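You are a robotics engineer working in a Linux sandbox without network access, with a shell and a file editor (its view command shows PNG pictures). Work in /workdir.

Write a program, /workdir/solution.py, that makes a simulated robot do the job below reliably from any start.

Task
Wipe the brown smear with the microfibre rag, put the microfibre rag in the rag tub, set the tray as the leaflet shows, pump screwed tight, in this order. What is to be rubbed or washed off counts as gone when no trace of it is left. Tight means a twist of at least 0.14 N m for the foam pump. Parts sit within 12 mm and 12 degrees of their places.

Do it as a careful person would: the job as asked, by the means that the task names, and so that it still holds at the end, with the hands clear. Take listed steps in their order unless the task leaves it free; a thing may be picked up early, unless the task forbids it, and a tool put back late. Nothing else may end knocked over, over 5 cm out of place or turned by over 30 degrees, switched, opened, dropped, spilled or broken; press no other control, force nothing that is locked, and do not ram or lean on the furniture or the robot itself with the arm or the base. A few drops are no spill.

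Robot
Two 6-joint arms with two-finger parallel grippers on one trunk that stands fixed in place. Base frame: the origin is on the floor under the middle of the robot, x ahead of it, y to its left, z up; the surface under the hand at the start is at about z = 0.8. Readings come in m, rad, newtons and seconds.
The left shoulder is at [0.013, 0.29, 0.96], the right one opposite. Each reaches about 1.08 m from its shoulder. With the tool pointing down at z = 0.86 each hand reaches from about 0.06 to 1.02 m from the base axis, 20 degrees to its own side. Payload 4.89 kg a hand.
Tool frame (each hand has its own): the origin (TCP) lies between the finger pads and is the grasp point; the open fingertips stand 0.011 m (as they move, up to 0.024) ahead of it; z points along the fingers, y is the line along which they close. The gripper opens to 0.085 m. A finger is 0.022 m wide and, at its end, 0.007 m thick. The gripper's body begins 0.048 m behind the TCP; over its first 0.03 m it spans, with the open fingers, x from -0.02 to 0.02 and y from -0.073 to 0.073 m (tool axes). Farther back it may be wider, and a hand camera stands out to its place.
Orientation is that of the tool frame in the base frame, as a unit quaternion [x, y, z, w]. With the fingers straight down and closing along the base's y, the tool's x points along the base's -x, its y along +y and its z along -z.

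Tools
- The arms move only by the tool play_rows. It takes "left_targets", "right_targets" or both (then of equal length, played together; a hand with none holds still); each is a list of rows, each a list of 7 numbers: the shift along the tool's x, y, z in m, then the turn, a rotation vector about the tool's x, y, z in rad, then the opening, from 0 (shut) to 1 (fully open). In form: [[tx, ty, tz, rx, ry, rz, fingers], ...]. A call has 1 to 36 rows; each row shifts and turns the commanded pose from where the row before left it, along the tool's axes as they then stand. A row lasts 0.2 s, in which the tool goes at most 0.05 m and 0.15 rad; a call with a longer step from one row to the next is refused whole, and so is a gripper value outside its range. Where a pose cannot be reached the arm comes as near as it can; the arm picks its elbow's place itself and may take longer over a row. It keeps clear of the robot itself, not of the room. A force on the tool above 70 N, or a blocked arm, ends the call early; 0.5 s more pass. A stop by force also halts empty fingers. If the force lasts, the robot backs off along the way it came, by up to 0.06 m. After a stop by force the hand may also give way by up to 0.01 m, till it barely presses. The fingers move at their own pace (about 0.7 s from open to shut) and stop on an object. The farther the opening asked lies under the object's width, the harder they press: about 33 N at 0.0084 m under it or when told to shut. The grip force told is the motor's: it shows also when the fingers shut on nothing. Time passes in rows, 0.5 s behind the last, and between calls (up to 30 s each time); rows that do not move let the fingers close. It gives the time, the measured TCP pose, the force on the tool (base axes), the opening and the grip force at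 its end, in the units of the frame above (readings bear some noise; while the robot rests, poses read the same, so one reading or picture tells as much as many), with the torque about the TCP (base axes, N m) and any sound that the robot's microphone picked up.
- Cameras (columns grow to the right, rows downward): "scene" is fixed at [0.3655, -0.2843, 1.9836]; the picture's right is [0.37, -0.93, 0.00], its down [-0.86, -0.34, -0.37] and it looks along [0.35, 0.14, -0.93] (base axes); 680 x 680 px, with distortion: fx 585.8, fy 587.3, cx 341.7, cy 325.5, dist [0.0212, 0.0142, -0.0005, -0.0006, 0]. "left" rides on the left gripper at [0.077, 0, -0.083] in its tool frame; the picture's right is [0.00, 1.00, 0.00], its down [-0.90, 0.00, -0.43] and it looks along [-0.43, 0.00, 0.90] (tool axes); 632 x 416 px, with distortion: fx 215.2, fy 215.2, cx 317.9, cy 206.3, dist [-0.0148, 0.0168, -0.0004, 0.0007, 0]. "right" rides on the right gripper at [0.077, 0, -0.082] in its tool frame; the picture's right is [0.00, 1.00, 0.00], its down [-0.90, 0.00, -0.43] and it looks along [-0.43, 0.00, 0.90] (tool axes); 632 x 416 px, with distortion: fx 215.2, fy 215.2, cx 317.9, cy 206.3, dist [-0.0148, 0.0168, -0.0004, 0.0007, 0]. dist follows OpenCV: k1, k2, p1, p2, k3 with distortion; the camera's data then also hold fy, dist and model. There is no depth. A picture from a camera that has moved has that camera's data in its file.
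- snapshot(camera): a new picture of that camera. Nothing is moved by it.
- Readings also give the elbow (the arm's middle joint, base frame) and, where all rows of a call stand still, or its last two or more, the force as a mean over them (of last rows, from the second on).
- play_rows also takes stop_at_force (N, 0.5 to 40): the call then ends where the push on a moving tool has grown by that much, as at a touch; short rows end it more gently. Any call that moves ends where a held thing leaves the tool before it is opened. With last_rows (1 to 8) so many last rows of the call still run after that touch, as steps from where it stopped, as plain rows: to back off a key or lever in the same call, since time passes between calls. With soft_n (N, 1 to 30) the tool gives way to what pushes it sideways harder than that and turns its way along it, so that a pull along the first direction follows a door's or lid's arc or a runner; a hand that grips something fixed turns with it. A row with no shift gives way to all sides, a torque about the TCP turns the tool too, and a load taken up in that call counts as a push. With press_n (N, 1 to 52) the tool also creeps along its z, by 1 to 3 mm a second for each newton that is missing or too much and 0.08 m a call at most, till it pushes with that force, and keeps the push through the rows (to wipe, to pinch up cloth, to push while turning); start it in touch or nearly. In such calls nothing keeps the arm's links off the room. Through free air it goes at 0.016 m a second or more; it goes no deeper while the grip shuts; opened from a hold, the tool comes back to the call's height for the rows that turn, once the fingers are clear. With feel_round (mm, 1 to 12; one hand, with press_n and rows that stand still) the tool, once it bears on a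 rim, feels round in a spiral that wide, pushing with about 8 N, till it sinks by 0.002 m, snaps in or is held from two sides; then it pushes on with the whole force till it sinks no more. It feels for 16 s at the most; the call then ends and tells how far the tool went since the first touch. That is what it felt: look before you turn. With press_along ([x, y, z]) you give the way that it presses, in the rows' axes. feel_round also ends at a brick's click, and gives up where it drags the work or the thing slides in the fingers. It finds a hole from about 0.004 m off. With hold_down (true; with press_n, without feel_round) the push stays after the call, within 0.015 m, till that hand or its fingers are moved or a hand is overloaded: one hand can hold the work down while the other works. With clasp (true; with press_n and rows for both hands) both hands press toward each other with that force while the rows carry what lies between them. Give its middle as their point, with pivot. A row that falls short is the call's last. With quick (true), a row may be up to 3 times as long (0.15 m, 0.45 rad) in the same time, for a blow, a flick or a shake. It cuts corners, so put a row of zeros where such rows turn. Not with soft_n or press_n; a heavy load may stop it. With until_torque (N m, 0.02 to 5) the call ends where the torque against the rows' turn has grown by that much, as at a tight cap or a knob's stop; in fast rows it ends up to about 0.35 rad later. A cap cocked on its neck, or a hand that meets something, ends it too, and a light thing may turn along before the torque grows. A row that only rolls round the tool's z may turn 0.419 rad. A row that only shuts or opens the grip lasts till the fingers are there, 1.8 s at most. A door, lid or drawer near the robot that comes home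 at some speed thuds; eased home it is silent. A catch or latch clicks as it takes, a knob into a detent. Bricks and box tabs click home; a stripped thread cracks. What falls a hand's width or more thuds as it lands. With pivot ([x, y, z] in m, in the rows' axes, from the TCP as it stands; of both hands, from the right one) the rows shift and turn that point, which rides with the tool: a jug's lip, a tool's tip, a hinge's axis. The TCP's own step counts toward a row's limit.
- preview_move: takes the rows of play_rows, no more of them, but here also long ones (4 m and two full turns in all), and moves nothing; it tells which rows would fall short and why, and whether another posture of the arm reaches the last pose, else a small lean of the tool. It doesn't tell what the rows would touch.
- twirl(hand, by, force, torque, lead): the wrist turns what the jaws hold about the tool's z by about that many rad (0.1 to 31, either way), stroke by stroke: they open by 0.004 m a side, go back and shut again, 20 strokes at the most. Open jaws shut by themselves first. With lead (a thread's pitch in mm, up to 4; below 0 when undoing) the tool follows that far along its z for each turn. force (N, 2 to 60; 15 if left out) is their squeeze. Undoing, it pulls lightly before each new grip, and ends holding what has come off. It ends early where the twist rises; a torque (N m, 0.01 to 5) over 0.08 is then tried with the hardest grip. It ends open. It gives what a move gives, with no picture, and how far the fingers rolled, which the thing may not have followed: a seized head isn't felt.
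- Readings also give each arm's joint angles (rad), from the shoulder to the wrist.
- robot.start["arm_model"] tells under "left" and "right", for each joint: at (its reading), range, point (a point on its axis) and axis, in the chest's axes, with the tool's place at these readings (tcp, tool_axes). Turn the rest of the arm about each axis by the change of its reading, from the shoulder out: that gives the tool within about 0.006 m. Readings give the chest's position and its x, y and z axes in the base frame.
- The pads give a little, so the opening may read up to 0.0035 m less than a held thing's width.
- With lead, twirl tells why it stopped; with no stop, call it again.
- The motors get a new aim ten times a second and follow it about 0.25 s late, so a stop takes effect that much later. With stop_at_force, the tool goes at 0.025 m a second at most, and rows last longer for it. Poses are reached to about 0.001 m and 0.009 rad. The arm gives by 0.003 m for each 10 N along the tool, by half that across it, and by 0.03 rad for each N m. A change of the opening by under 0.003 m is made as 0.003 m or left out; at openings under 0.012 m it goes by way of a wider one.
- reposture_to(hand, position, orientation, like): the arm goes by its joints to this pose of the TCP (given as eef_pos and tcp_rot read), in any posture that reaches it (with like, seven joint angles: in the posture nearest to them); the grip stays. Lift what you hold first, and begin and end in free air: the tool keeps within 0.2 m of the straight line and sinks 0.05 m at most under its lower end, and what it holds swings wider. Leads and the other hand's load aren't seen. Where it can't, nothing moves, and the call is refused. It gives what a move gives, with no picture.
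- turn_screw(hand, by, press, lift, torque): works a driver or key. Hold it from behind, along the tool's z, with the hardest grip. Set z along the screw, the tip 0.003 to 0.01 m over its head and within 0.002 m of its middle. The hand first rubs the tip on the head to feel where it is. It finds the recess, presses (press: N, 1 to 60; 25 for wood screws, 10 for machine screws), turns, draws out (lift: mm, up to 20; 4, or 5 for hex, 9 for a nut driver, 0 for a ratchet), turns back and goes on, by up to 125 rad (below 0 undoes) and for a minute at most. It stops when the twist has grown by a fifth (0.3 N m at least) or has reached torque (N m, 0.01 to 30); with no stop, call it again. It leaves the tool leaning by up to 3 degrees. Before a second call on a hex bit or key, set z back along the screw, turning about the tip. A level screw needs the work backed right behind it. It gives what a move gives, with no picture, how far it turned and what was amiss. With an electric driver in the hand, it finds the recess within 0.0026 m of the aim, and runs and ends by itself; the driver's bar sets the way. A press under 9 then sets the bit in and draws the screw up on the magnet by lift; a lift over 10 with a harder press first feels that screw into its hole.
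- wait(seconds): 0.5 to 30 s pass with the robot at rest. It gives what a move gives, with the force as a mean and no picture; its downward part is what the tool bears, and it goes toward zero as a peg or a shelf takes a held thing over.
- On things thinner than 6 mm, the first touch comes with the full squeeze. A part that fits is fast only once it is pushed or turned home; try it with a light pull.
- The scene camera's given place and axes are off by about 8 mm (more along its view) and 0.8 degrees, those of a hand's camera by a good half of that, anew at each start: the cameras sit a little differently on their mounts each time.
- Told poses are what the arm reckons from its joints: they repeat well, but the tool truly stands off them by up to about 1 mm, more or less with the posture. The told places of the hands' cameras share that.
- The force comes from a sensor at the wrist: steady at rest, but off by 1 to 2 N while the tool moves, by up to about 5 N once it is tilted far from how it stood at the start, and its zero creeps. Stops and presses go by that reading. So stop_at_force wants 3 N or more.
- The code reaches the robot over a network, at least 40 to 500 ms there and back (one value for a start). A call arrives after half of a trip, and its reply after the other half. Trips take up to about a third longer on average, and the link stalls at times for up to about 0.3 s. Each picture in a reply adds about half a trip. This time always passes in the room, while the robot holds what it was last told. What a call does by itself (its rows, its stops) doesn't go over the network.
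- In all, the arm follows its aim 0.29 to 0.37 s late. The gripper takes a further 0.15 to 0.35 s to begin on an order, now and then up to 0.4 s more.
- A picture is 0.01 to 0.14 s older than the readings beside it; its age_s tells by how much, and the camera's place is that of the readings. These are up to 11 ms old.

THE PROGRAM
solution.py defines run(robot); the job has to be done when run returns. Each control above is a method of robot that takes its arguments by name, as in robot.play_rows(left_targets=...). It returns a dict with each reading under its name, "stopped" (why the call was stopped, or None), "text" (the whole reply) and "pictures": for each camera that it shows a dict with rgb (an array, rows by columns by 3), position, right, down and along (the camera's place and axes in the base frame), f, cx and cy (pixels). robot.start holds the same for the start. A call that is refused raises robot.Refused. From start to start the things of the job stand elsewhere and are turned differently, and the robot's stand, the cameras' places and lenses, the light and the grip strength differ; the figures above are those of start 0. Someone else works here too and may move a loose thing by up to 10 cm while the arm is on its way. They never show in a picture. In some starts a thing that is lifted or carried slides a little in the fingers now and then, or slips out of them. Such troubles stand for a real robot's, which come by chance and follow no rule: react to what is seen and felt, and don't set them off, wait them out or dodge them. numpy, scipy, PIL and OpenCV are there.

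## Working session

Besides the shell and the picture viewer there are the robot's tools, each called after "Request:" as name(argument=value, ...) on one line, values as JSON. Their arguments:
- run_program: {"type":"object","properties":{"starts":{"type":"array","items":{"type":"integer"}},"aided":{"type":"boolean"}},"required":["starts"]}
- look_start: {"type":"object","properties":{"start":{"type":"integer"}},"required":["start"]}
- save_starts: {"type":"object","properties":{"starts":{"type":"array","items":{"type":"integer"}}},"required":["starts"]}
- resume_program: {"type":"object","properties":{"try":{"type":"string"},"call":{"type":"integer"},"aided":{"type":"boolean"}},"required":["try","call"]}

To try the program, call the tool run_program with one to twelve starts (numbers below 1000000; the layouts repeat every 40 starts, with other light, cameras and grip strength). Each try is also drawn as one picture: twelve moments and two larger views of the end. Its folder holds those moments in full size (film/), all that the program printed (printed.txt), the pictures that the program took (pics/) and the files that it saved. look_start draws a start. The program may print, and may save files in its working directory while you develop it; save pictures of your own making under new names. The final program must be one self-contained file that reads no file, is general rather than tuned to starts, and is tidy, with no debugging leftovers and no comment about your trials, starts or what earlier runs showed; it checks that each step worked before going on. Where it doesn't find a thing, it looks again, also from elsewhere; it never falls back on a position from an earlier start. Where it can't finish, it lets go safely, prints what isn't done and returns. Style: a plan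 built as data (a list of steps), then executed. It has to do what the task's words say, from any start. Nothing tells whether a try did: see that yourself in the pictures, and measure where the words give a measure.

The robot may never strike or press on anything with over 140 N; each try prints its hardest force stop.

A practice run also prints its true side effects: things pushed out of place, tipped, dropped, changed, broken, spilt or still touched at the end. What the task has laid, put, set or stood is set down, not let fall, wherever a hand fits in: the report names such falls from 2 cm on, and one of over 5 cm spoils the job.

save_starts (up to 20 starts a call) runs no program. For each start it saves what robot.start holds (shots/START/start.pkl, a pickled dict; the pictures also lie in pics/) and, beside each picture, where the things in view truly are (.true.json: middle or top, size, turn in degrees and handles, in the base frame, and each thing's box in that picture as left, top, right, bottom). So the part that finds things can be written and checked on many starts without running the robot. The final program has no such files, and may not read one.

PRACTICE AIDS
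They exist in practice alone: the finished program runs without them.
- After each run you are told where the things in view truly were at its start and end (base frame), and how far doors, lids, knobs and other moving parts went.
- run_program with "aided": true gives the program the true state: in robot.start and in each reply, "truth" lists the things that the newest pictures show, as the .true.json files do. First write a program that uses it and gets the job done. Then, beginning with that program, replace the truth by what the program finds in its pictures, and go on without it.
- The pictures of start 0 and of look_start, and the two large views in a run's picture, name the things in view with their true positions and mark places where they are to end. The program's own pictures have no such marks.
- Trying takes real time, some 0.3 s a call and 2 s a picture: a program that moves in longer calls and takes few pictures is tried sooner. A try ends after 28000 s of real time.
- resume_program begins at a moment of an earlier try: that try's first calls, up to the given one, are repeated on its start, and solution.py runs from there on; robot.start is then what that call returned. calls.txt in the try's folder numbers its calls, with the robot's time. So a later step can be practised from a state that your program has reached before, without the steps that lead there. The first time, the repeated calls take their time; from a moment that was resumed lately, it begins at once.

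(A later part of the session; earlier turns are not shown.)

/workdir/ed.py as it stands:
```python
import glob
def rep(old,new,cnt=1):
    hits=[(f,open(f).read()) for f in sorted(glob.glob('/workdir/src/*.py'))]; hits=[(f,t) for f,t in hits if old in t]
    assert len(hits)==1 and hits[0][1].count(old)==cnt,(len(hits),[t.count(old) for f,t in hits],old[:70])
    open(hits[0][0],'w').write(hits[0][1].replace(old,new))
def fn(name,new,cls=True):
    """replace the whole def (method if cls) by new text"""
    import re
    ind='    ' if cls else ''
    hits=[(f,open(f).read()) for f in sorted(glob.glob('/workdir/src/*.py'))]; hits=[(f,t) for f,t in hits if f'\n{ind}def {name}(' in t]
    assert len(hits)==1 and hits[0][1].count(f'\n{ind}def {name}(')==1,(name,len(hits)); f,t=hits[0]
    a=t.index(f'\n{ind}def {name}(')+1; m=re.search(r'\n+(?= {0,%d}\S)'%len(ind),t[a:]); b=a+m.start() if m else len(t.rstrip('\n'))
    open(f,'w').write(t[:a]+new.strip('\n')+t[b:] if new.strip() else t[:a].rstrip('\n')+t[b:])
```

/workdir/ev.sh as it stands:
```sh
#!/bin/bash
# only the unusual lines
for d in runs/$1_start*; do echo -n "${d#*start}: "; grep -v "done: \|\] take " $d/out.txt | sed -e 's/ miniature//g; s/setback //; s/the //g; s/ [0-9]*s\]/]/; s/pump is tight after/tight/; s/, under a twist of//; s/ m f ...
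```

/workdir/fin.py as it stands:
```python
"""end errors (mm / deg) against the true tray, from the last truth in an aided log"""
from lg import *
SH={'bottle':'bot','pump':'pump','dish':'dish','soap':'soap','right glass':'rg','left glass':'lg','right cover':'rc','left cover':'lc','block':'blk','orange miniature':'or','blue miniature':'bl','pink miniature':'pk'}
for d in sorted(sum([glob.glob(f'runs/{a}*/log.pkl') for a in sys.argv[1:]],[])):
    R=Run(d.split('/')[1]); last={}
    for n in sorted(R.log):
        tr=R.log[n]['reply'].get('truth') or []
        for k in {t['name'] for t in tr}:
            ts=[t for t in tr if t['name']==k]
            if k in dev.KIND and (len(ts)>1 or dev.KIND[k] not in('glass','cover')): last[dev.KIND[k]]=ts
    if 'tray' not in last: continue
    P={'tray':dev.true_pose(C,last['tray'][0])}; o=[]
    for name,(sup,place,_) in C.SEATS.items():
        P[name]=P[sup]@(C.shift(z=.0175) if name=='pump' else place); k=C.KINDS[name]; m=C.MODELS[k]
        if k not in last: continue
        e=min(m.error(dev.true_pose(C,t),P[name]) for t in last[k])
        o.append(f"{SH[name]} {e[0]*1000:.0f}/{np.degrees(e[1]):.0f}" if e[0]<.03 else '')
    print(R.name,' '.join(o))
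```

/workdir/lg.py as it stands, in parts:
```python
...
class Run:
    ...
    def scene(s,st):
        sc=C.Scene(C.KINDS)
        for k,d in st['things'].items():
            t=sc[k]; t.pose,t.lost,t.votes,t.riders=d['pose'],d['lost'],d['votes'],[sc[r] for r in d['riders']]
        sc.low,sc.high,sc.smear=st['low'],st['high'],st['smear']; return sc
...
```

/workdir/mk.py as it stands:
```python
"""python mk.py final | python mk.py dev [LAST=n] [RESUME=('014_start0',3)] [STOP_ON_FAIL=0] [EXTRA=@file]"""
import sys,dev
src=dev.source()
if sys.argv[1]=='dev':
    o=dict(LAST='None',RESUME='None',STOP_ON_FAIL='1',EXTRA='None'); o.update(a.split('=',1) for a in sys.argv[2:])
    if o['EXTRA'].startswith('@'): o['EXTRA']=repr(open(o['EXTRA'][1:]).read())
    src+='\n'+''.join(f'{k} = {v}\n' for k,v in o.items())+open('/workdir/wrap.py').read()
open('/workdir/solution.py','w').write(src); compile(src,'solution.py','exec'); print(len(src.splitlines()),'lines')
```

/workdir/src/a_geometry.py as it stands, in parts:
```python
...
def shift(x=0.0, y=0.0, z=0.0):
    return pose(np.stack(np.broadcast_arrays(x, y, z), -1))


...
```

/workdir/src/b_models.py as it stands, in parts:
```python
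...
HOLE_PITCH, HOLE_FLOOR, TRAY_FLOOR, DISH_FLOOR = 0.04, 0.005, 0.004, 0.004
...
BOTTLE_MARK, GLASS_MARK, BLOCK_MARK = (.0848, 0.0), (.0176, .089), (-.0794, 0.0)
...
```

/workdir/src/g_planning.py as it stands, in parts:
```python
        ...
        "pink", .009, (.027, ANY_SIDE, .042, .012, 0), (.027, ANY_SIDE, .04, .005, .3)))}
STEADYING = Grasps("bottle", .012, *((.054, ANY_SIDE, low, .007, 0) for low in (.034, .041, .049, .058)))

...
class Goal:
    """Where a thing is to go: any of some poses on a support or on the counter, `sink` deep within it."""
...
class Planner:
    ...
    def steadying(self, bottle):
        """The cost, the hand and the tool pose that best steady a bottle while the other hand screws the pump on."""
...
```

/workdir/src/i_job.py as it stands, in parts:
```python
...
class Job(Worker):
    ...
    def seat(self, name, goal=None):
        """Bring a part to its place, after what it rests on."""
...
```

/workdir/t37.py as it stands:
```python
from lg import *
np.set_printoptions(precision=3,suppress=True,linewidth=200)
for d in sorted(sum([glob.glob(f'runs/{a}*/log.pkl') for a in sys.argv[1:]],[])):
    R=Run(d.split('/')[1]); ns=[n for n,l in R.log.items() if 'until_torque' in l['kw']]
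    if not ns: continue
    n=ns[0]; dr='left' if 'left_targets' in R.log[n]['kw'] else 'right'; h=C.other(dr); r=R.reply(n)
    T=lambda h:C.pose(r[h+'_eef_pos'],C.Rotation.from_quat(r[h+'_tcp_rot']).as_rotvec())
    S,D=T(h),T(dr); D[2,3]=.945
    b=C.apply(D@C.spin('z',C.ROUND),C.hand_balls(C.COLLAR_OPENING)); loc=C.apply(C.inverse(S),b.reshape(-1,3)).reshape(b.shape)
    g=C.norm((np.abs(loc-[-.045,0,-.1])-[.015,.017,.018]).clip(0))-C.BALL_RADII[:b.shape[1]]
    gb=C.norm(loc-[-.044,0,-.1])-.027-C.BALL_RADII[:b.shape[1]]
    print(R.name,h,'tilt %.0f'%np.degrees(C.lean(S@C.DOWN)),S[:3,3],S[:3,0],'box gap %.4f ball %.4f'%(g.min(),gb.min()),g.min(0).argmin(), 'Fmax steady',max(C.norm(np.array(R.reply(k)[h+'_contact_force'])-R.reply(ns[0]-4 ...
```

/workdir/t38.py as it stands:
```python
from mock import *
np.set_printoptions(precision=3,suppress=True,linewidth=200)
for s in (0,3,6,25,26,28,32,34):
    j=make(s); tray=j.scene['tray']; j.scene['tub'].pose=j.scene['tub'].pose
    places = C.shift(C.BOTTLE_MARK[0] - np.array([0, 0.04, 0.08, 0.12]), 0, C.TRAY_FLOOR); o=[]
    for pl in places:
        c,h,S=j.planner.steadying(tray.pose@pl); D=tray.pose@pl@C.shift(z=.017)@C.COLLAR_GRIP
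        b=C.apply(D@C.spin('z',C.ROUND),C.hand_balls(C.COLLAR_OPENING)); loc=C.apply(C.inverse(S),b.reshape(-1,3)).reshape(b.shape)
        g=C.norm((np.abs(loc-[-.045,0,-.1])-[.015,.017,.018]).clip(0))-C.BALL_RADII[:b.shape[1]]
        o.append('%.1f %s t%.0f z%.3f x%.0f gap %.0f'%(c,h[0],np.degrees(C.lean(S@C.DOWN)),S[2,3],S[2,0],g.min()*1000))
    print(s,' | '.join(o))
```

```bash
cd /workdir && export OMP_NUM_THREADS=1 && python - <<'EOF'
from ed import *
rep('for low in (.034, .041, .049, .058)','for low in (.034, .041, .058)')
rep('np.array([0, 0.04, 0.08, 0.12])','np.array([0, 0.04, 0.18])')
EOF
sed -i 's/(0,3,6,25,26,28,32,34)/range(40)/; s/\[0, 0.04, 0.08, 0.12\]/[0,.04,.18]/' t38.py; python t38.py | sed 's/ x-1//g'; sed -n 158,163p src/b_models.py
```

```text
0 3.3 l t70 z0.879 gap 15 | 3.5 l t70 z0.879 gap 15 | 2.5 l t70 z0.879 gap 15
1 4.2 l t70 z0.879 gap 15 | 3.4 l t70 z0.879 gap 15 | 2.5 l t70 z0.879 gap 15
2 2.9 l t60 z0.858 gap 10 | 3.4 l t70 z0.879 gap 15 | 2.5 l t70 z0.879 gap 15
3 2.8 r t70 z0.879 gap 15 | 3.4 l t70 z0.879 gap 15 | 2.5 r t70 z0.879 gap 15
4 2.9 r t70 z0.879 gap 15 | 3.4 l t70 z0.879 gap 15 | 2.5 l t70 z0.879 gap 15
5 2.7 l t70 z0.879 gap 15 | 3.4 r t70 z0.879 gap 15 | 2.6 l t70 z0.879 gap 15
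6 inf l t110 z0.846 gap 92 | inf l t110 z0.846 gap 92 | 2.5 l t70 z0.879 gap 15
7 3.3 r t60 z0.858 gap 10 | 3.4 l t70 z0.879 gap 15 | 2.6 l t70 z0.879 gap 15
8 3.3 l t70 z0.879 gap 15 | 3.6 l t70 z0.879 gap 15 | 2.5 l t70 z0.879 gap 15
9 2.9 l t60 z0.858 gap 10 | 3.4 r t70 z0.879 gap 15 | 2.5 l t70 z0.879 gap 15
10 4.1 l t70 z0.879 gap 15 | 3.4 r t70 z0.879 gap 15 | 2.5 l t70 z0.879 gap 15
11 3.7 l t70 z0.879 gap 15 | 3.4 l t70 z0.879 gap 15 | 2.5 l t70 z0.879 gap 15
12 2.6 l t70 z0.879 gap 15 | 3.4 l t70 z0.879 gap 15 | 2.5 l t70 z0.879 gap 15
13 3.3 l t70 z0.879 gap 15 | 3.5 l t70 z0.879 gap 15 | 2.5 l t70 z0.879 gap 15
14 4.0 l t70 z0.879 gap 15 | 3.4 l t70 z0.879 gap 15 | 2.5 l t70 z0.879 gap 15
15 3.5 l t70 z0.879 gap 15 | 3.4 r t70 z0.879 gap 15 | 2.5 l t70 z0.879 gap 15
16 2.9 l t60 z0.858 gap 10 | 3.4 r t70 z0.879 gap 15 | 2.5 l t70 z0.879 gap 15
17 2.9 l t60 z0.858 gap 10 | 3.4 l t70 z0.879 gap 15 | 2.5 l t70 z0.879 gap 15
18 3.8 l t70 z0.879 gap 15 | 3.4 l t70 z0.879 gap 15 | 2.5 l t70 z0.879 gap 15
19 4.0 l t70 z0.879 gap 15 | 3.4 l t70 z0.879 gap 15 | 2.5 l t70 z0.879 gap 15
20 4.2 l t60 z0.865 gap 4 | 3.7 l t70 z0.879 gap 15 | 2.5 l t70 z0.879 gap 15
21 2.9 l t60 z0.858 gap 10 | 3.4 l t70 z0.879 gap 15 | 2.5 l t70 z0.879 gap 15
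22 2.9 l t60 z0.858 gap 10 | 3.4 l t70 z0.879 gap 15 | 2.5 l t70 z0.879 gap 15
23 3.3 l t70 z0.879 gap 15 | 3.4 l t70 z0.879 gap 15 | 2.5 l t70 z0.879 gap 15
24 3.1 l t60 z0.858 gap 10 | 3.6 l t70 z0.879 gap 15 | 2.5 l t70 z0.879 gap 15
25 4.3 l t70 z0.879 gap 15 | 3.4 l t70 z0.879 gap 15 | 2.5 l t70 z0.879 gap 15
26 inf l t110 z0.846 gap 92 | 3.5 l t70 z0.879 gap 15 | 2.5 l t70 z0.879 gap 15
27 3.4 l t70 z0.879 gap 15 | 3.6 l t70 z0.879 gap 15 | 2.6 l t70 z0.879 gap 15
28 4.3 l t60 z0.865 gap 4 | 4.2 l t70 z0.879 gap 15 | 2.5 l t70 z0.879 gap 15
29 3.7 l t70 z0.879 gap 15 | 3.4 l t70 z0.879 gap 15 | 2.5 l t70 z0.879 gap 15
30 3.9 l t70 z0.879 gap 15 | 3.4 l t70 z0.879 gap 15 | 2.5 r t70 z0.879 gap 15
31 3.5 r t70 z0.879 gap 15 | 3.4 l t70 z0.879 gap 15 | 2.5 l t70 z0.879 gap 15
32 inf l t110 z0.846 gap 92 | 4.5 l t70 z0.879 gap 15 | 2.5 l t70 z0.879 gap 15
33 3.3 l t70 z0.879 gap 15 | 3.4 l t70 z0.879 gap 15 | 2.5 l t70 z0.879 gap 15
34 5.1 l t60 z0.865 gap 4 | 3.4 l t70 z0.879 gap 15 | 2.5 l t70 z0.879 gap 15
35 4.2 l t60 z0.865 gap 4 | 3.4 l t70 z0.879 gap 15 | 2.5 l t70 z0.879 gap 15
36 3.7 r t70 z0.879 gap 15 | 3.4 l t70 z0.879 gap 15 | 2.5 r t70 z0.879 gap 15
37 3.4 l t70 z0.879 gap 15 | 3.8 l t70 z0.879 gap 15 | 2.5 l t70 z0.879 gap 15
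38 3.5 l t70 z0.879 gap 15 | 3.4 l t70 z0.879 gap 15 | 2.5 l t70 z0.879 gap 15
39 3.9 l t70 z0.879 gap 15 | 3.4 l t70 z0.879 gap 15 | 2.5 l t70 z0.879 gap 15
        ((-.0245, -.0275, .099), (.0245, .0275, .102)), ((-.0245, -.0275, 0), (.0245, -.0245, .102)),
        ((-.0245, .0245, 0), (.0245, .0275, .102)), ((-.0295, -.0295, 0), (.0295, .0295, .003)))], symmetry=2),
    "bottle": Model("green", [
        Part("green label", [(0, .0247), (.003, .027), (.087, .027), (.0964, .0246), (.1056, .015)]),
        Part("green", [(.1056, .0141), (.1245, .0141)], wall=.003)],
        symmetry=1, rests=[LYING], label=(.027, .016, .078, 109.5)),
```

```bash
cd /workdir && export OMP_NUM_THREADS=1 && python - <<'EOF'
from ed import *
fn('stand_bottle','''
    def stand_bottle(self):
        """Stand the bottle on its mark or, if the hands could not screw the pump on there, at the tray's front."""
        tray, places = self.scene["tray"], shift([BOTTLE_MARK[0], -0.094], 0, TRAY_FLOOR)
        on_mark, at_front = (self.planner.steadying(tray.pose @ place)[0] for place in places)
        self.seat("bottle", Goal(places[1:] if on_mark > at_front + 2.5 else places[:1], tray))
''')
EOF
(python mock.py 'range(0,40,2)' > m0.txt 2>&1 &) ; python mock.py 'range(1,40,2)' > m1.txt 2>&1; sleep 25; cat m0.txt m1.txt | sed 's/l>tub; //g; s/bottle@0.08//; s/ out\[[^]]*\]//; s/pump w.*t[0-9]*//' | cut -c1-170
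```

```text
0 626s cpu 19 ease 0.3 
2 639s cpu 31 ease -0.1 ; pump:r c6.0 t16; 
4 608s cpu 25 ease 0.2 
6 676s cpu 27 ease 0.1 drag tub [0.   0.04]; drag tub [-0.   -0.04]; bottle@-0.09; bottle:l c3.1 t50; 
8 619s cpu 24 ease 0.0 
10 630s cpu 23 ease 0.0 drag tub [-0.    0.04]; drag tub [ 0.   -0.04]; 
12 601s cpu 25 ease 0.2 
14 634s cpu 24 ease 0.1 ; pump:r c3.0 t16; 
16 609s cpu 22 ease -0.0 
18 649s cpu 32 ease 0.7 ; pump:r c2.5 t3 aside
20 611s cpu 24 ease 0.4 ; pump:r c2.5 t8; 
22 610s cpu 43 ease 0.2 ; pump:r c5.3 t36; 
24 616s cpu 20 ease -0.1 
26 637s cpu 15 ease -0.0 bottle@-0.09; pump:r c2.6 t23; ; 
28 672s cpu 22 ease -0.0 bottle:r c1.3 t20 aside; bottle@0.51; ; pump:r c3.8 t23; 
30 613s cpu 13 ease 0.1 
32 672s cpu 16 ease -0.0 bottle@-0.09; pump:r c3.3 t36;  aside
34 669s cpu 28 ease -0.1 ; pump:r c2.7 t22 aside; 
36 600s cpu 24 ease -0.0 ; pump:r c2.5 t16; 
38 617s cpu 21 ease 0.5 
1 639s cpu 30 ease 0.6 ; pump:r c2.0 t2 aside
3 685s cpu 26 ease 0.2 drag tray [-0.01 -0.04]; drag tray [-0.01 -0.04]; drag tray [0.02 0.08]; ; pump:r c2.4 t7 aside
5 616s cpu 22 ease 0.3 
7 614s cpu 23 ease 0.6 
9 625s cpu 23 ease 0.7 
11 588s cpu 23 ease 0.5 ; pump:r c3.3 t15; 
13 616s cpu 25 ease 0.3 ; pump:r c2.8 t30; 
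15 609s cpu 24 ease 0.3 ; 
17 596s cpu 29 ease 0.6 ; pump:r c3.9 t26; 
19 598s cpu 24 ease -0.0 ; pump:r c3.3 t30; 
21 611s cpu 30 ease 0.6 drag tub [0.02 0.03]; drag tub [-0.02 -0.03]; ; pump:r c5.4 t12; 
23 662s cpu 28 ease 0.6 ; orange mi:r c2.8 t50 aside
25 638s cpu 25 ease -0.0 bottle:r c1.5 t30 aside; bottle@0.53; 
27 627s cpu 15 ease 0.4 
29 663s cpu 14 ease 0.5 drag tub [-0.    0.04]; drag tub [-0.    0.04]; drag tub [ 0.01 -0.08]; 
31 628s cpu 15 ease 0.4 ; 
33 651s cpu 13 ease 0.2 
35 636s cpu 13 ease 0.2 ; dish:r c1.8 t10 aside
37 643s cpu 23 ease 0.2 bottle:r c1.6 t30 aside; bottle@0.46; 
39 660s cpu 28 ease 0.5 ; pump:r c7.8 t33 aside; 
```

```bash
cd /workdir && python mk.py dev STOP_ON_FAIL=0
```

```text
2302 lines
```

Request:
run_program(starts=[1086,1106,1112,1114,1081,1108,1079,1083], aided=true)

```text
start 1086: the program ran to its end; ended at 866 s after 356 calls; force stops 0; side effects: none; picture: runs/030_start1086/film.png
truly, at the start (base frame, m): microfibre rag middle [0.806, -0.016, 0.807], its own corners [[0.696, 0.009, 0.805], [0.695, -0.003, 0.808], [0.886, 0.052, 0.807], [0.89, 0.055, 0.805]], 54% lying open; brown smear middle [0.728, 0.285, 0.8], turned -90.0 degrees; tub top [0.826, 0.439, 0.804], turned -95.0 degrees; guest tray middle [0.81, -0.016, 0.812], turned -83.0 degrees; foam wash bottle middle [0.556, -0.281, 0.862], turned -28.0 degrees; miniature block middle [0.712, -0.501, 0.812], turned -170.0 degrees; body lotion miniature middle [1.084, -0.3, 0.841], turned -23.0 degrees; mouth rinse miniature middle [0.69, -0.236, 0.841], turned -77.0 degrees; face gel miniature middle [0.825, -0.239, 0.841], turned -70.0 degrees; tooth glass middle [0.934, 0.262, 0.843], turned -96.0 degrees; glass cover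 middle [0.856, 0.214, 0.808], turned -97.0 degrees; tooth glass middle [1.016, 0.389, 0.843], turned 23.0 degrees; glass cover middle [0.754, 0.25, 0.808], turned 56.0 degrees; china dish middle [0.834, -0.524, 0.808], turned 100.0 degrees; guest soap middle [0.972, -0.396, 0.811], turned -163.0 degrees; foam pump middle [0.748, -0.34, 0.811], turned -43.0 degrees
truly, at the end (base frame, m): microfibre rag middle [0.829, 0.428, 0.812], its own corners [[0.844, 0.372, 0.814], [0.858, 0.37, 0.805], [0.74, 0.41, 0.807], [0.755, 0.421, 0.805]], 40% lying open; tub top [0.83, 0.441, 0.804], turned -99.0 degrees; guest tray middle [0.81, -0.016, 0.812], turned -83.0 degrees; foam wash bottle middle [0.894, -0.004, 0.866], turned -82.0 degrees; miniature block middle [0.732, -0.024, 0.816], turned -83.0 degrees; body lotion miniature middle [0.727, 0.016, 0.85], turned -82.0 degrees; mouth rinse miniature middle [0.732, -0.024, 0.85], turned -82.0 degrees; face gel miniature middle [0.736, -0.063, 0.85], turned -85.0 degrees; tooth glass middle [0.838, -0.102, 0.847], turned -125.0 degrees; glass cover middle [0.838, -0.101, 0.884], turned -132.0 degrees; tooth glass middle [0.816, 0.075, 0.847], turned 1.0 degrees; glass cover middle [0.816, 0.075, 0.884], turned 49.0 degrees; china dish middle [0.809, -0.016, 0.812], turned 97.0 degrees; guest soap middle [0.811, -0.015, 0.819], turned -83.0 degrees; foam pump middle [0.886, -0.005, 0.904], turned -83.0 degrees

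start 1106: the program ran to its end; ended at 715 s after 343 calls; force stops 0; side effects: none; picture: runs/030_start1106/film.png
truly, at the start (base frame, m): microfibre rag middle [0.754, -0.026, 0.807], its own corners [[0.652, 0.022, 0.805], [0.648, 0.01, 0.808], [0.846, 0.025, 0.807], [0.851, 0.026, 0.805]], 53% lying open; brown smear middle [0.678, 0.235, 0.8], turned -90.0 degrees; tub top [0.712, 0.468, 0.804], turned -63.0 degrees; guest tray middle [0.758, -0.026, 0.812], turned -95.0 degrees; foam wash bottle middle [0.544, -0.493, 0.862], turned -54.0 degrees; miniature block middle [0.613, -0.38, 0.812], turned -26.0 degrees; body lotion miniature middle [0.972, -0.312, 0.841], turned 78.0 degrees; mouth rinse miniature middle [0.932, -0.364, 0.841], turned 53.0 degrees; face gel miniature middle [0.844, -0.459, 0.841], turned -170.0 degrees; tooth glass middle [0.921, 0.38, 0.843], turned -53.0 degrees; glass cover middle [0.792, 0.233, 0.808], turned -93.0 degrees; tooth glass middle [0.891, 0.278, 0.843], turned -70.0 degrees; glass cover middle [0.684, 0.235, 0.808], turned -71.0 degrees; china dish middle [0.802, -0.388, 0.808], turned 18.0 degrees; guest soap middle [0.707, -0.522, 0.811], turned -159.0 degrees; foam pump middle [0.77, -0.329, 0.813], turned 10.0 degrees
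truly, at the end (base frame, m): microfibre rag middle [0.718, 0.473, 0.817], its own corners [[0.691, 0.52, 0.805], [0.662, 0.514, 0.805], [0.75, 0.519, 0.805], [0.738, 0.498, 0.812]], 31% lying open; tub top [0.712, 0.468, 0.804], turned -63.0 degrees; guest tray middle [0.759, -0.026, 0.812], turned -95.0 degrees; foam wash bottle middle [0.843, -0.032, 0.866], turned -95.0 degrees; miniature block middle [0.678, -0.02, 0.816], turned 84.0 degrees; body lotion miniature middle [0.682, 0.019, 0.85], turned -98.0 degrees; mouth rinse miniature middle [0.678, -0.02, 0.85], turned -98.0 degrees; face gel miniature middle [0.674, -0.061, 0.85], turned -96.0 degrees; tooth glass middle [0.783, 0.062, 0.847], turned -80.0 degrees; glass cover middle [0.769, -0.117, 0.884], turned -128.0 degrees; tooth glass middle [0.769, -0.116, 0.847], turned -85.0 degrees; glass cover middle [0.783, 0.061, 0.884], turned -80.0 degrees; china dish middle [0.758, -0.026, 0.812], turned 85.0 degrees; guest soap middle [0.759, -0.026, 0.819], turned -94.0 degrees; foam pump middle [0.836, -0.032, 0.904], turned -93.0 degrees

start 1112: the program ran to its end; ended at 813 s after 352 calls; force stops 0; side effects: none; picture: runs/030_start1112/film.png
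truly, at the start (base frame, m): microfibre rag middle [0.779, -0.037, 0.807], its own corners [[0.672, -0.003, 0.805], [0.669, -0.016, 0.808], [0.864, 0.024, 0.807], [0.868, 0.026, 0.805]], 53% lying open; brown smear middle [0.728, 0.235, 0.8], turned -90.0 degrees; tub top [0.761, 0.469, 0.804], turned -57.0 degrees; guest tray middle [0.783, -0.037, 0.812], turned -88.0 degrees; foam wash bottle middle [0.791, -0.355, 0.862], turned 15.0 degrees; miniature block middle [0.855, -0.431, 0.812], turned -3.0 degrees; body lotion miniature middle [0.661, -0.259, 0.841], turned -4.0 degrees; mouth rinse miniature middle [1.007, -0.462, 0.841], turned 20.0 degrees; face gel miniature middle [0.602, -0.296, 0.841], turned -45.0 degrees; tooth glass middle [0.71, 0.212, 0.843], turned 71.0 degrees; glass cover middle [0.83, 0.237, 0.808], turned 100.0 degrees; tooth glass middle [0.923, 0.301, 0.843], turned -90.0 degrees; glass cover middle [1.013, 0.295, 0.808], turned -167.0 degrees; china dish middle [0.675, -0.523, 0.808], turned -115.0 degrees; guest soap middle [0.997, -0.351, 0.811], turned -3.0 degrees; foam pump middle [0.869, -0.328, 0.817], turned 37.0 degrees
truly, at the end (base frame, m): microfibre rag middle [0.767, 0.472, 0.816], its own corners [[0.706, 0.461, 0.805], [0.72, 0.438, 0.808], [0.775, 0.556, 0.805], [0.782, 0.532, 0.806]], 31% lying open; tub top [0.761, 0.469, 0.804], turned -57.0 degrees; guest tray middle [0.783, -0.037, 0.812], turned -88.0 degrees; foam wash bottle middle [0.867, -0.035, 0.866], turned -93.0 degrees; miniature block middle [0.704, -0.043, 0.816], turned 92.0 degrees; body lotion miniature middle [0.702, -0.002, 0.85], turned -88.0 degrees; mouth rinse miniature middle [0.703, -0.044, 0.85], turned -87.0 degrees; face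 gel miniature middle [0.705, -0.084, 0.85], turned -87.0 degrees; tooth glass middle [0.798, 0.052, 0.847], turned 48.0 degrees; glass cover middle [0.806, -0.126, 0.884], turned 90.0 degrees; tooth glass middle [0.806, -0.126, 0.847], turned -130.0 degrees; glass cover middle [0.798, 0.052, 0.884], turned -175.0 degrees; china dish middle [0.783, -0.037, 0.812], turned -87.0 degrees; guest soap middle [0.783, -0.037, 0.819], turned 92.0 degrees; foam pump middle [0.859, -0.035, 0.904], turned -93.0 degrees

start 1114: the program ran to its end; ended at 807 s after 366 calls; force stops 0; side effects: none; picture: runs/030_start1114/film.png
truly, at the start (base frame, m): microfibre rag middle [0.772, -0.12, 0.807], its own corners [[0.665, -0.085, 0.805], [0.662, -0.097, 0.808], [0.857, -0.059, 0.807], [0.862, -0.057, 0.805]], 53% lying open; brown smear middle [0.678, 0.185, 0.8], turned -90.0 degrees; tub top [0.702, 0.428, 0.804], turned -98.0 degrees; guest tray middle [0.776, -0.12, 0.812], turned -88.0 degrees; foam wash bottle middle [0.891, -0.467, 0.862], turned 91.0 degrees; miniature block middle [0.603, -0.377, 0.812], turned 52.0 degrees; body lotion miniature middle [0.713, -0.526, 0.841], turned -7.0 degrees; mouth rinse miniature middle [0.799, -0.337, 0.841], turned 156.0 degrees; face gel miniature middle [0.697, -0.341, 0.841], turned -124.0 degrees; tooth glass middle [0.899, 0.115, 0.843], turned 71.0 degrees; glass cover middle [0.802, 0.094, 0.808], turned 13.0 degrees; tooth glass middle [0.787, 0.268, 0.843], turned 15.0 degrees; glass cover middle [0.708, 0.115, 0.808], turned 29.0 degrees; china dish middle [0.583, -0.534, 0.808], turned -99.0 degrees; guest soap middle [0.838, -0.646, 0.811], turned 87.0 degrees; foam pump middle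 [0.996, -0.404, 0.811], turned 117.0 degrees
truly, at the end (base frame, m): microfibre rag middle [0.703, 0.438, 0.817], its own corners [[0.685, 0.491, 0.805], [0.668, 0.488, 0.808], [0.752, 0.488, 0.808], [0.749, 0.488, 0.805]], 31% lying open; tub top [0.702, 0.428, 0.804], turned -98.0 degrees; guest tray middle [0.776, -0.119, 0.812], turned -88.0 degrees; foam wash bottle middle [0.859, -0.117, 0.866], turned -90.0 degrees; miniature block middle [0.697, -0.123, 0.816], turned 92.0 degrees; body lotion miniature middle [0.696, -0.083, 0.85], turned -85.0 degrees; mouth rinse miniature middle [0.697, -0.123, 0.85], turned -86.0 degrees; face gel miniature middle [0.698, -0.164, 0.85], turned -88.0 degrees; tooth glass middle [0.798, -0.208, 0.847], turned 51.0 degrees; glass cover middle [0.798, -0.207, 0.884], turned 48.0 degrees; tooth glass middle [0.791, -0.028, 0.847], turned 2.0 degrees; glass cover middle [0.791, -0.029, 0.884], turned 9.0 degrees; china dish middle [0.776, -0.119, 0.812], turned -88.0 degrees; guest soap middle [0.776, -0.119, 0.819], turned 92.0 degrees; foam pump middle [0.852, -0.117, 0.904], turned -89.0 degrees

start 1081: the program ran to its end; ended at 753 s after 361 calls; force stops 0; side effects: none; picture: runs/030_start1081/film.png
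truly, at the start (base frame, m): microfibre rag middle [0.664, -0.097, 0.807], its own corners [[0.558, -0.059, 0.805], [0.555, -0.071, 0.808], [0.752, -0.039, 0.807], [0.756, -0.037, 0.805]], 53% lying open; brown smear middle [0.578, 0.185, 0.8], turned -90.0 degrees; tub top [0.729, 0.362, 0.804], turned -89.0 degrees; guest tray middle [0.668, -0.097, 0.812], turned -90.0 degrees; foam wash bottle middle [0.785, -0.438, 0.862], turned 43.0 degrees; miniature block middle [0.589, -0.347, 0.812], turned 84.0 degrees; body lotion miniature middle [0.593, -0.47, 0.841], turned -34.0 degrees; mouth rinse miniature middle [0.615, -0.558, 0.841], turned -105.0 degrees; face gel miniature middle [0.459, -0.364, 0.841], turned 70.0 degrees; tooth glass middle [0.738, 0.109, 0.843], turned -78.0 degrees; glass cover middle [0.586, 0.151, 0.808], turned -25.0 degrees; tooth glass middle [0.687, 0.196, 0.843], turned 169.0 degrees; glass cover middle [0.916, 0.2, 0.808], turned -31.0 degrees; china dish middle [0.638, -0.655, 0.808], turned -125.0 degrees; guest soap middle [0.789, -0.586, 0.811], turned -134.0 degrees; foam pump middle [0.918, -0.502, 0.811], turned 82.0 degrees
truly, at the end (base frame, m): microfibre rag middle [0.732, 0.367, 0.817], its own corners [[0.697, 0.412, 0.805], [0.686, 0.393, 0.805], [0.766, 0.422, 0.805], [0.754, 0.403, 0.807]], 33% lying open; guest tray middle [0.668, -0.097, 0.812], turned -90.0 degrees; foam wash bottle middle [0.752, -0.097, 0.866], turned -93.0 degrees; miniature block middle [0.59, -0.099, 0.816], turned 90.0 degrees; body lotion miniature middle [0.59, -0.058, 0.85], turned -90.0 degrees; mouth rinse miniature middle [0.589, -0.099, 0.85], turned -88.0 degrees; face gel miniature middle [0.59, -0.139, 0.85], turned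 -91.0 degrees; tooth glass middle [0.686, -0.186, 0.847], turned -99.0 degrees; glass cover middle [0.685, -0.186, 0.884], turned -72.0 degrees; tooth glass middle [0.686, -0.01, 0.847], turned 166.0 degrees; glass cover middle [0.686, -0.011, 0.884], turned -56.0 degrees; china dish middle [0.669, -0.097, 0.812], turned -90.0 degrees; guest soap middle [0.668, -0.097, 0.819], turned -90.0 degrees; foam pump middle [0.744, -0.097, 0.904], turned -91.0 degrees

start 1108: the program ran to its end; ended at 771 s after 375 calls; force stops 0; side effects: none; picture: runs/030_start1108/film.png
truly, at the start (base frame, m): microfibre rag middle [0.755, -0.213, 0.807], its own corners [[0.648, -0.179, 0.805], [0.645, -0.192, 0.808], [0.84, -0.152, 0.807], [0.844, -0.15, 0.805]], 53% lying open; brown smear middle [0.678, 0.085, 0.8], turned -90.0 degrees; tub top [0.73, 0.307, 0.804], turned -76.0 degrees; guest tray middle [0.759, -0.213, 0.812], turned -88.0 degrees; foam wash bottle middle [1.014, -0.535, 0.862], turned 68.0 degrees; miniature block middle [0.73, -0.432, 0.812], turned -175.0 degrees; body lotion miniature middle [0.653, -0.678, 0.841], turned -149.0 degrees; mouth rinse miniature middle [0.529, -0.386, 0.841], turned 103.0 degrees; face gel miniature middle [1.012, -0.465, 0.841], turned -115.0 degrees; tooth glass middle [0.679, 0.045, 0.843], turned -43.0 degrees; glass cover middle [0.778, 0.007, 0.808], turned -114.0 degrees; tooth glass middle [0.929, 0.127, 0.843], turned 3.0 degrees; glass cover middle [0.708, 0.149, 0.808], turned -127.0 degrees; china dish middle [0.528, -0.687, 0.808], turned 39.0 degrees; guest soap middle [0.839, -0.566, 0.811], turned -124.0 degrees; foam pump middle [0.942, -0.568, 0.817], turned 176.0 degrees
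truly, at the end (base frame, m): microfibre rag middle [0.733, 0.322, 0.817], its own corners [[0.681, 0.335, 0.805], [0.647, 0.312, 0.805], [0.717, 0.37, 0.809], [0.726, 0.374, 0.805]], 33% lying open; tub top [0.73, 0.307, 0.804], turned -76.0 degrees; guest tray middle [0.759, -0.213, 0.812], turned -88.0 degrees; foam wash bottle middle [0.845, -0.212, 0.866], turned -89.0 degrees; miniature block middle [0.681, -0.219, 0.816], turned -87.0 degrees; body lotion miniature middle [0.68, -0.179, 0.85], turned -86.0 degrees; mouth rinse miniature middle [0.681, -0.219, 0.85], turned -86.0 degrees; face gel miniature middle [0.683, -0.259, 0.85], turned -87.0 degrees; tooth glass middle [0.773, -0.123, 0.847], turned -64.0 degrees; glass cover middle [0.78, -0.301, 0.884], turned -123.0 degrees; tooth glass middle [0.781, -0.302, 0.847], turned -20.0 degrees; glass cover middle [0.772, -0.124, 0.884], turned -129.0 degrees; china dish middle [0.759, -0.214, 0.812], turned 93.0 degrees; guest soap middle [0.759, -0.214, 0.819], turned -88.0 degrees; foam pump middle [0.837, -0.213, 0.904], turned -83.0 degrees

start 1079: the program ran to its end; ended at 868 s after 392 calls; force stops 0; side effects: none; picture: runs/030_start1079/film.png
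truly, at the start (base frame, m): microfibre rag middle [0.721, -0.097, 0.807], its own corners [[0.616, -0.056, 0.805], [0.613, -0.069, 0.808], [0.81, -0.04, 0.807], [0.814, -0.039, 0.805]], 53% lying open; brown smear middle [0.678, 0.185, 0.8], turned -90.0 degrees; tub top [0.877, 0.381, 0.804], turned -86.0 degrees; guest tray middle [0.725, -0.097, 0.812], turned -91.0 degrees; foam wash bottle middle [0.824, -0.463, 0.862], turned 101.0 degrees; miniature block middle [0.694, -0.325, 0.812], turned -143.0 degrees; body lotion miniature middle [0.805, -0.632, 0.841], turned 148.0 degrees; mouth rinse miniature middle [0.988, -0.405, 0.841], turned -24.0 degrees; face gel miniature middle [0.501, -0.337, 0.841], turned -30.0 degrees; tooth glass middle [0.887, 0.232, 0.843], turned 173.0 degrees; glass cover middle [0.622, 0.142, 0.808], turned -108.0 degrees; tooth glass middle [0.82, 0.109, 0.843], turned 174.0 degrees; glass cover middle [0.77, 0.226, 0.808], turned -104.0 degrees; china dish middle [0.71, -0.443, 0.808], turned -97.0 degrees; guest soap middle [0.989, -0.537, 0.811], turned -163.0 degrees; foam pump middle [0.723, -0.347, 0.826], turned 125.0 degrees
truly, at the end (base frame, m): microfibre rag middle [0.876, 0.385, 0.818], its own corners [[0.821, 0.407, 0.805], [0.802, 0.392, 0.805], [0.901, 0.449, 0.808], [0.901, 0.449, 0.805]], 34% lying open; tub top [0.877, 0.381, 0.804], turned -86.0 degrees; guest tray middle [0.725, -0.097, 0.812], turned -91.0 degrees; foam wash bottle middle [0.811, -0.096, 0.866], turned -92.0 degrees; miniature block middle [0.647, -0.095, 0.816], turned -91.0 degrees; body lotion miniature middle [0.647, -0.055, 0.85], turned -91.0 degrees; mouth rinse miniature middle [0.647, -0.095, 0.85], turned -89.0 degrees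; face gel miniature middle [0.646, -0.134, 0.85], turned -90.0 degrees; tooth glass middle [0.745, -0.007, 0.847], turned 154.0 degrees; glass cover middle [0.741, -0.188, 0.884], turned -133.0 degrees; tooth glass middle [0.741, -0.187, 0.847], turned 162.0 degrees; glass cover middle [0.745, -0.007, 0.884], turned -122.0 degrees; china dish middle [0.725, -0.096, 0.812], turned -91.0 degrees; guest soap middle [0.725, -0.096, 0.819], turned -92.0 degrees; foam pump middle [0.803, -0.097, 0.904], turned -87.0 degrees

start 1083: the program ran to its end; ended at 797 s after 366 calls; force stops 0; side effects: none; picture: runs/030_start1083/film.png
truly, at the start (base frame, m): microfibre rag middle [0.631, 0.087, 0.807], its own corners [[0.536, 0.146, 0.805], [0.53, 0.135, 0.808], [0.729, 0.125, 0.807], [0.733, 0.126, 0.805]], 53% lying open; brown smear middle [0.678, 0.285, 0.8], turned -90.0 degrees; tub top [0.724, 0.477, 0.804], turned -89.0 degrees; guest tray middle [0.635, 0.086, 0.812], turned -102.0 degrees; foam wash bottle middle [0.7, -0.457, 0.862], turned -80.0 degrees; miniature block middle [0.614, -0.232, 0.812], turned 7.0 degrees; body lotion miniature middle [0.774, -0.17, 0.841], turned 100.0 degrees; mouth rinse miniature middle [0.684, -0.368, 0.841], turned -101.0 degrees; face gel miniature middle [0.967, -0.333, 0.841], turned -12.0 degrees; tooth glass middle [1.037, 0.301, 0.843], turned 113.0 degrees; glass cover middle [0.813, 0.324, 0.808], turned 8.0 degrees; tooth glass middle [0.909, 0.321, 0.843], turned -77.0 degrees; glass cover middle [0.878, 0.129, 0.808], turned -83.0 degrees; china dish middle [0.468, -0.346, 0.808], turned 116.0 degrees; guest soap middle [0.9, -0.443, 0.811], turned -115.0 degrees; foam pump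 middle [0.799, -0.322, 0.817], turned 176.0 degrees
truly, at the end (base frame, m): microfibre rag middle [0.721, 0.473, 0.82], its own corners [[0.719, 0.418, 0.805], [0.745, 0.42, 0.805], [0.686, 0.429, 0.808], [0.696, 0.429, 0.805]], 28% lying open; tub top [0.725, 0.484, 0.804], turned -91.0 degrees; guest tray middle [0.632, 0.083, 0.812], turned -102.0 degrees; foam wash bottle middle [0.717, 0.064, 0.866], turned -103.0 degrees; miniature block middle [0.554, 0.098, 0.816], turned 79.0 degrees; body lotion miniature middle [0.562, 0.138, 0.85], turned -100.0 degrees; mouth rinse miniature middle [0.555, 0.098, 0.85], turned -102.0 degrees; face gel miniature middle [0.546, 0.059, 0.85], turned -101.0 degrees; tooth glass middle [0.668, 0.165, 0.847], turned 95.0 degrees; glass cover middle [0.632, -0.009, 0.884], turned -38.0 degrees; tooth glass middle [0.632, -0.008, 0.847], turned -109.0 degrees; glass cover middle [0.668, 0.165, 0.884], turned -92.0 degrees; china dish middle [0.631, 0.083, 0.812], turned 78.0 degrees; guest soap middle [0.632, 0.083, 0.819], turned -103.0 degrees; foam pump middle [0.71, 0.066, 0.904], turned -103.0 degrees
```

```bash
cd /workdir && export OMP_NUM_THREADS=1 && W=1200 ./ev.sh 030; python fin.py 030; python t37.py 030 | cut -c1-150
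```

```text
1079: [30] (clear smear): right cover was not gripped: fingers stand 0.0543 m apart;[31] right cover is 0.090;[168] (screw pump tight): pump was not gripped: stopped in row 13 (right hand): force on tool changed by as much as was asked; commanded pose now lies on row's line, as far along as tool got;[213] tight 9.4 rad 0.26 N m;[392] real 1079 cpu 129;

1081: [188] tight 9.5 rad 0.27 N m;[361] real 952 cpu 116;

1083: [196] tight 9.5 rad 0.41 N m;[281] (put left cover in its place): left cover was not gripped: fingers stand 0.0545 m apart;[282] left cover is 0.064;[366] real 1037 cpu 121;

1086: [173] tight 9.4 rad 0.38 N m;[356] real 1028 cpu 108;

1106: [162] tight 9.5 rad 0.46 N m;[343] real 941 cpu 114;

1108: [212] tight 9.3 rad 0.29 N m;[375] real 1005 cpu 125;

1112: [160] tight 9.4 rad 0.29 N m;[352] real 1028 cpu 122;

1114: [70] left glass is 0.071;[205] tight 9.5 rad 0.51 N m;[366] real 1002 cpu 119;

030_start1079 bot 3/1 pump 2/4 dish 1/0 soap 1/1 rg 1/0 lg 2/0 rc 2/0 lc 2/0 blk 2/0 or 1/0 bl 2/2 pk 2/1
030_start1081 bot 1/3 pump 1/1 dish 1/0 soap 0/0 rg 1/0 lg 2/0 rc 1/0 lc 3/0 blk 2/0 or 2/0 bl 2/2 pk 2/1
030_start1083 bot 3/1 pump 3/1 dish 1/0 soap 0/1 rg 1/0 lg 2/0 rc 2/0 lc 2/0 blk 2/1 or 1/2 bl 2/0 pk 1/1
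030_start1086 bot 2/1 pump 2/0 dish 1/0 soap 1/0 rg 1/0 lg 1/0 rc 2/0 lc 1/0 blk 2/0 or 2/1 bl 2/1 pk 2/2
030_start1106 bot 2/0 pump 1/2 dish 1/0 soap 0/1 rg 1/0 lg 2/0 rc 1/0 lc 2/0 blk 2/1 or 2/3 bl 2/3 pk 3/1
030_start1108 bot 2/1 pump 3/5 dish 1/1 soap 1/0 rg 2/0 lg 1/0 rc 1/0 lc 2/0 blk 4/1 or 4/2 bl 4/2 pk 4/1
030_start1112 bot 1/5 pump 1/5 dish 0/1 soap 0/0 rg 2/0 lg 1/0 rc 3/0 lc 1/0 blk 3/0 or 2/0 bl 4/1 pk 4/1
030_start1114 bot 2/2 pump 1/1 dish 0/0 soap 0/0 rg 2/0 lg 2/0 rc 2/0 lc 1/0 blk 1/0 or 1/3 bl 1/2 pk 2/0
030_start1079 left tilt 70 [ 0.804 -0.092  0.879] [-0.244  0.24  -0.939] box gap 0.0125 ball 0.0096 10 Fmax steady 5.9
030_start1081 left tilt 60 [ 0.757 -0.089  0.858] [ 0.249  0.433 -0.866] box gap 0.0092 ball 0.0015 14 Fmax steady 3.7
030_start1083 right tilt 69 [0.723 0.054 0.878] [ 0.189 -0.297 -0.936] box gap 0.0145 ball 0.0116 14 Fmax steady 3.6
030_start1086 right tilt 70 [ 0.711 -0.035  0.879] [-0.214 -0.259 -0.942] box gap 0.0129 ball 0.0099 14 Fmax steady 4.7
030_start1106 right tilt 70 [ 0.656 -0.026  0.879] [-0.267 -0.22  -0.938] box gap 0.0135 ball 0.0105 14 Fmax steady 4.1
030_start1108 left tilt 60 [ 0.837 -0.209  0.865] [-0.483  0.11  -0.869] box gap 0.0031 ball -0.0031 14 Fmax steady 4.3
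030_start1112 right tilt 70 [ 0.681 -0.05   0.879] [-0.232 -0.244 -0.942] box gap 0.0129 ball 0.0100 10 Fmax steady 2.9
030_start1114 left tilt 70 [ 0.851 -0.11   0.879] [-0.248  0.233 -0.94 ] box gap 0.0141 ball 0.0111 14 Fmax steady 3.9
```

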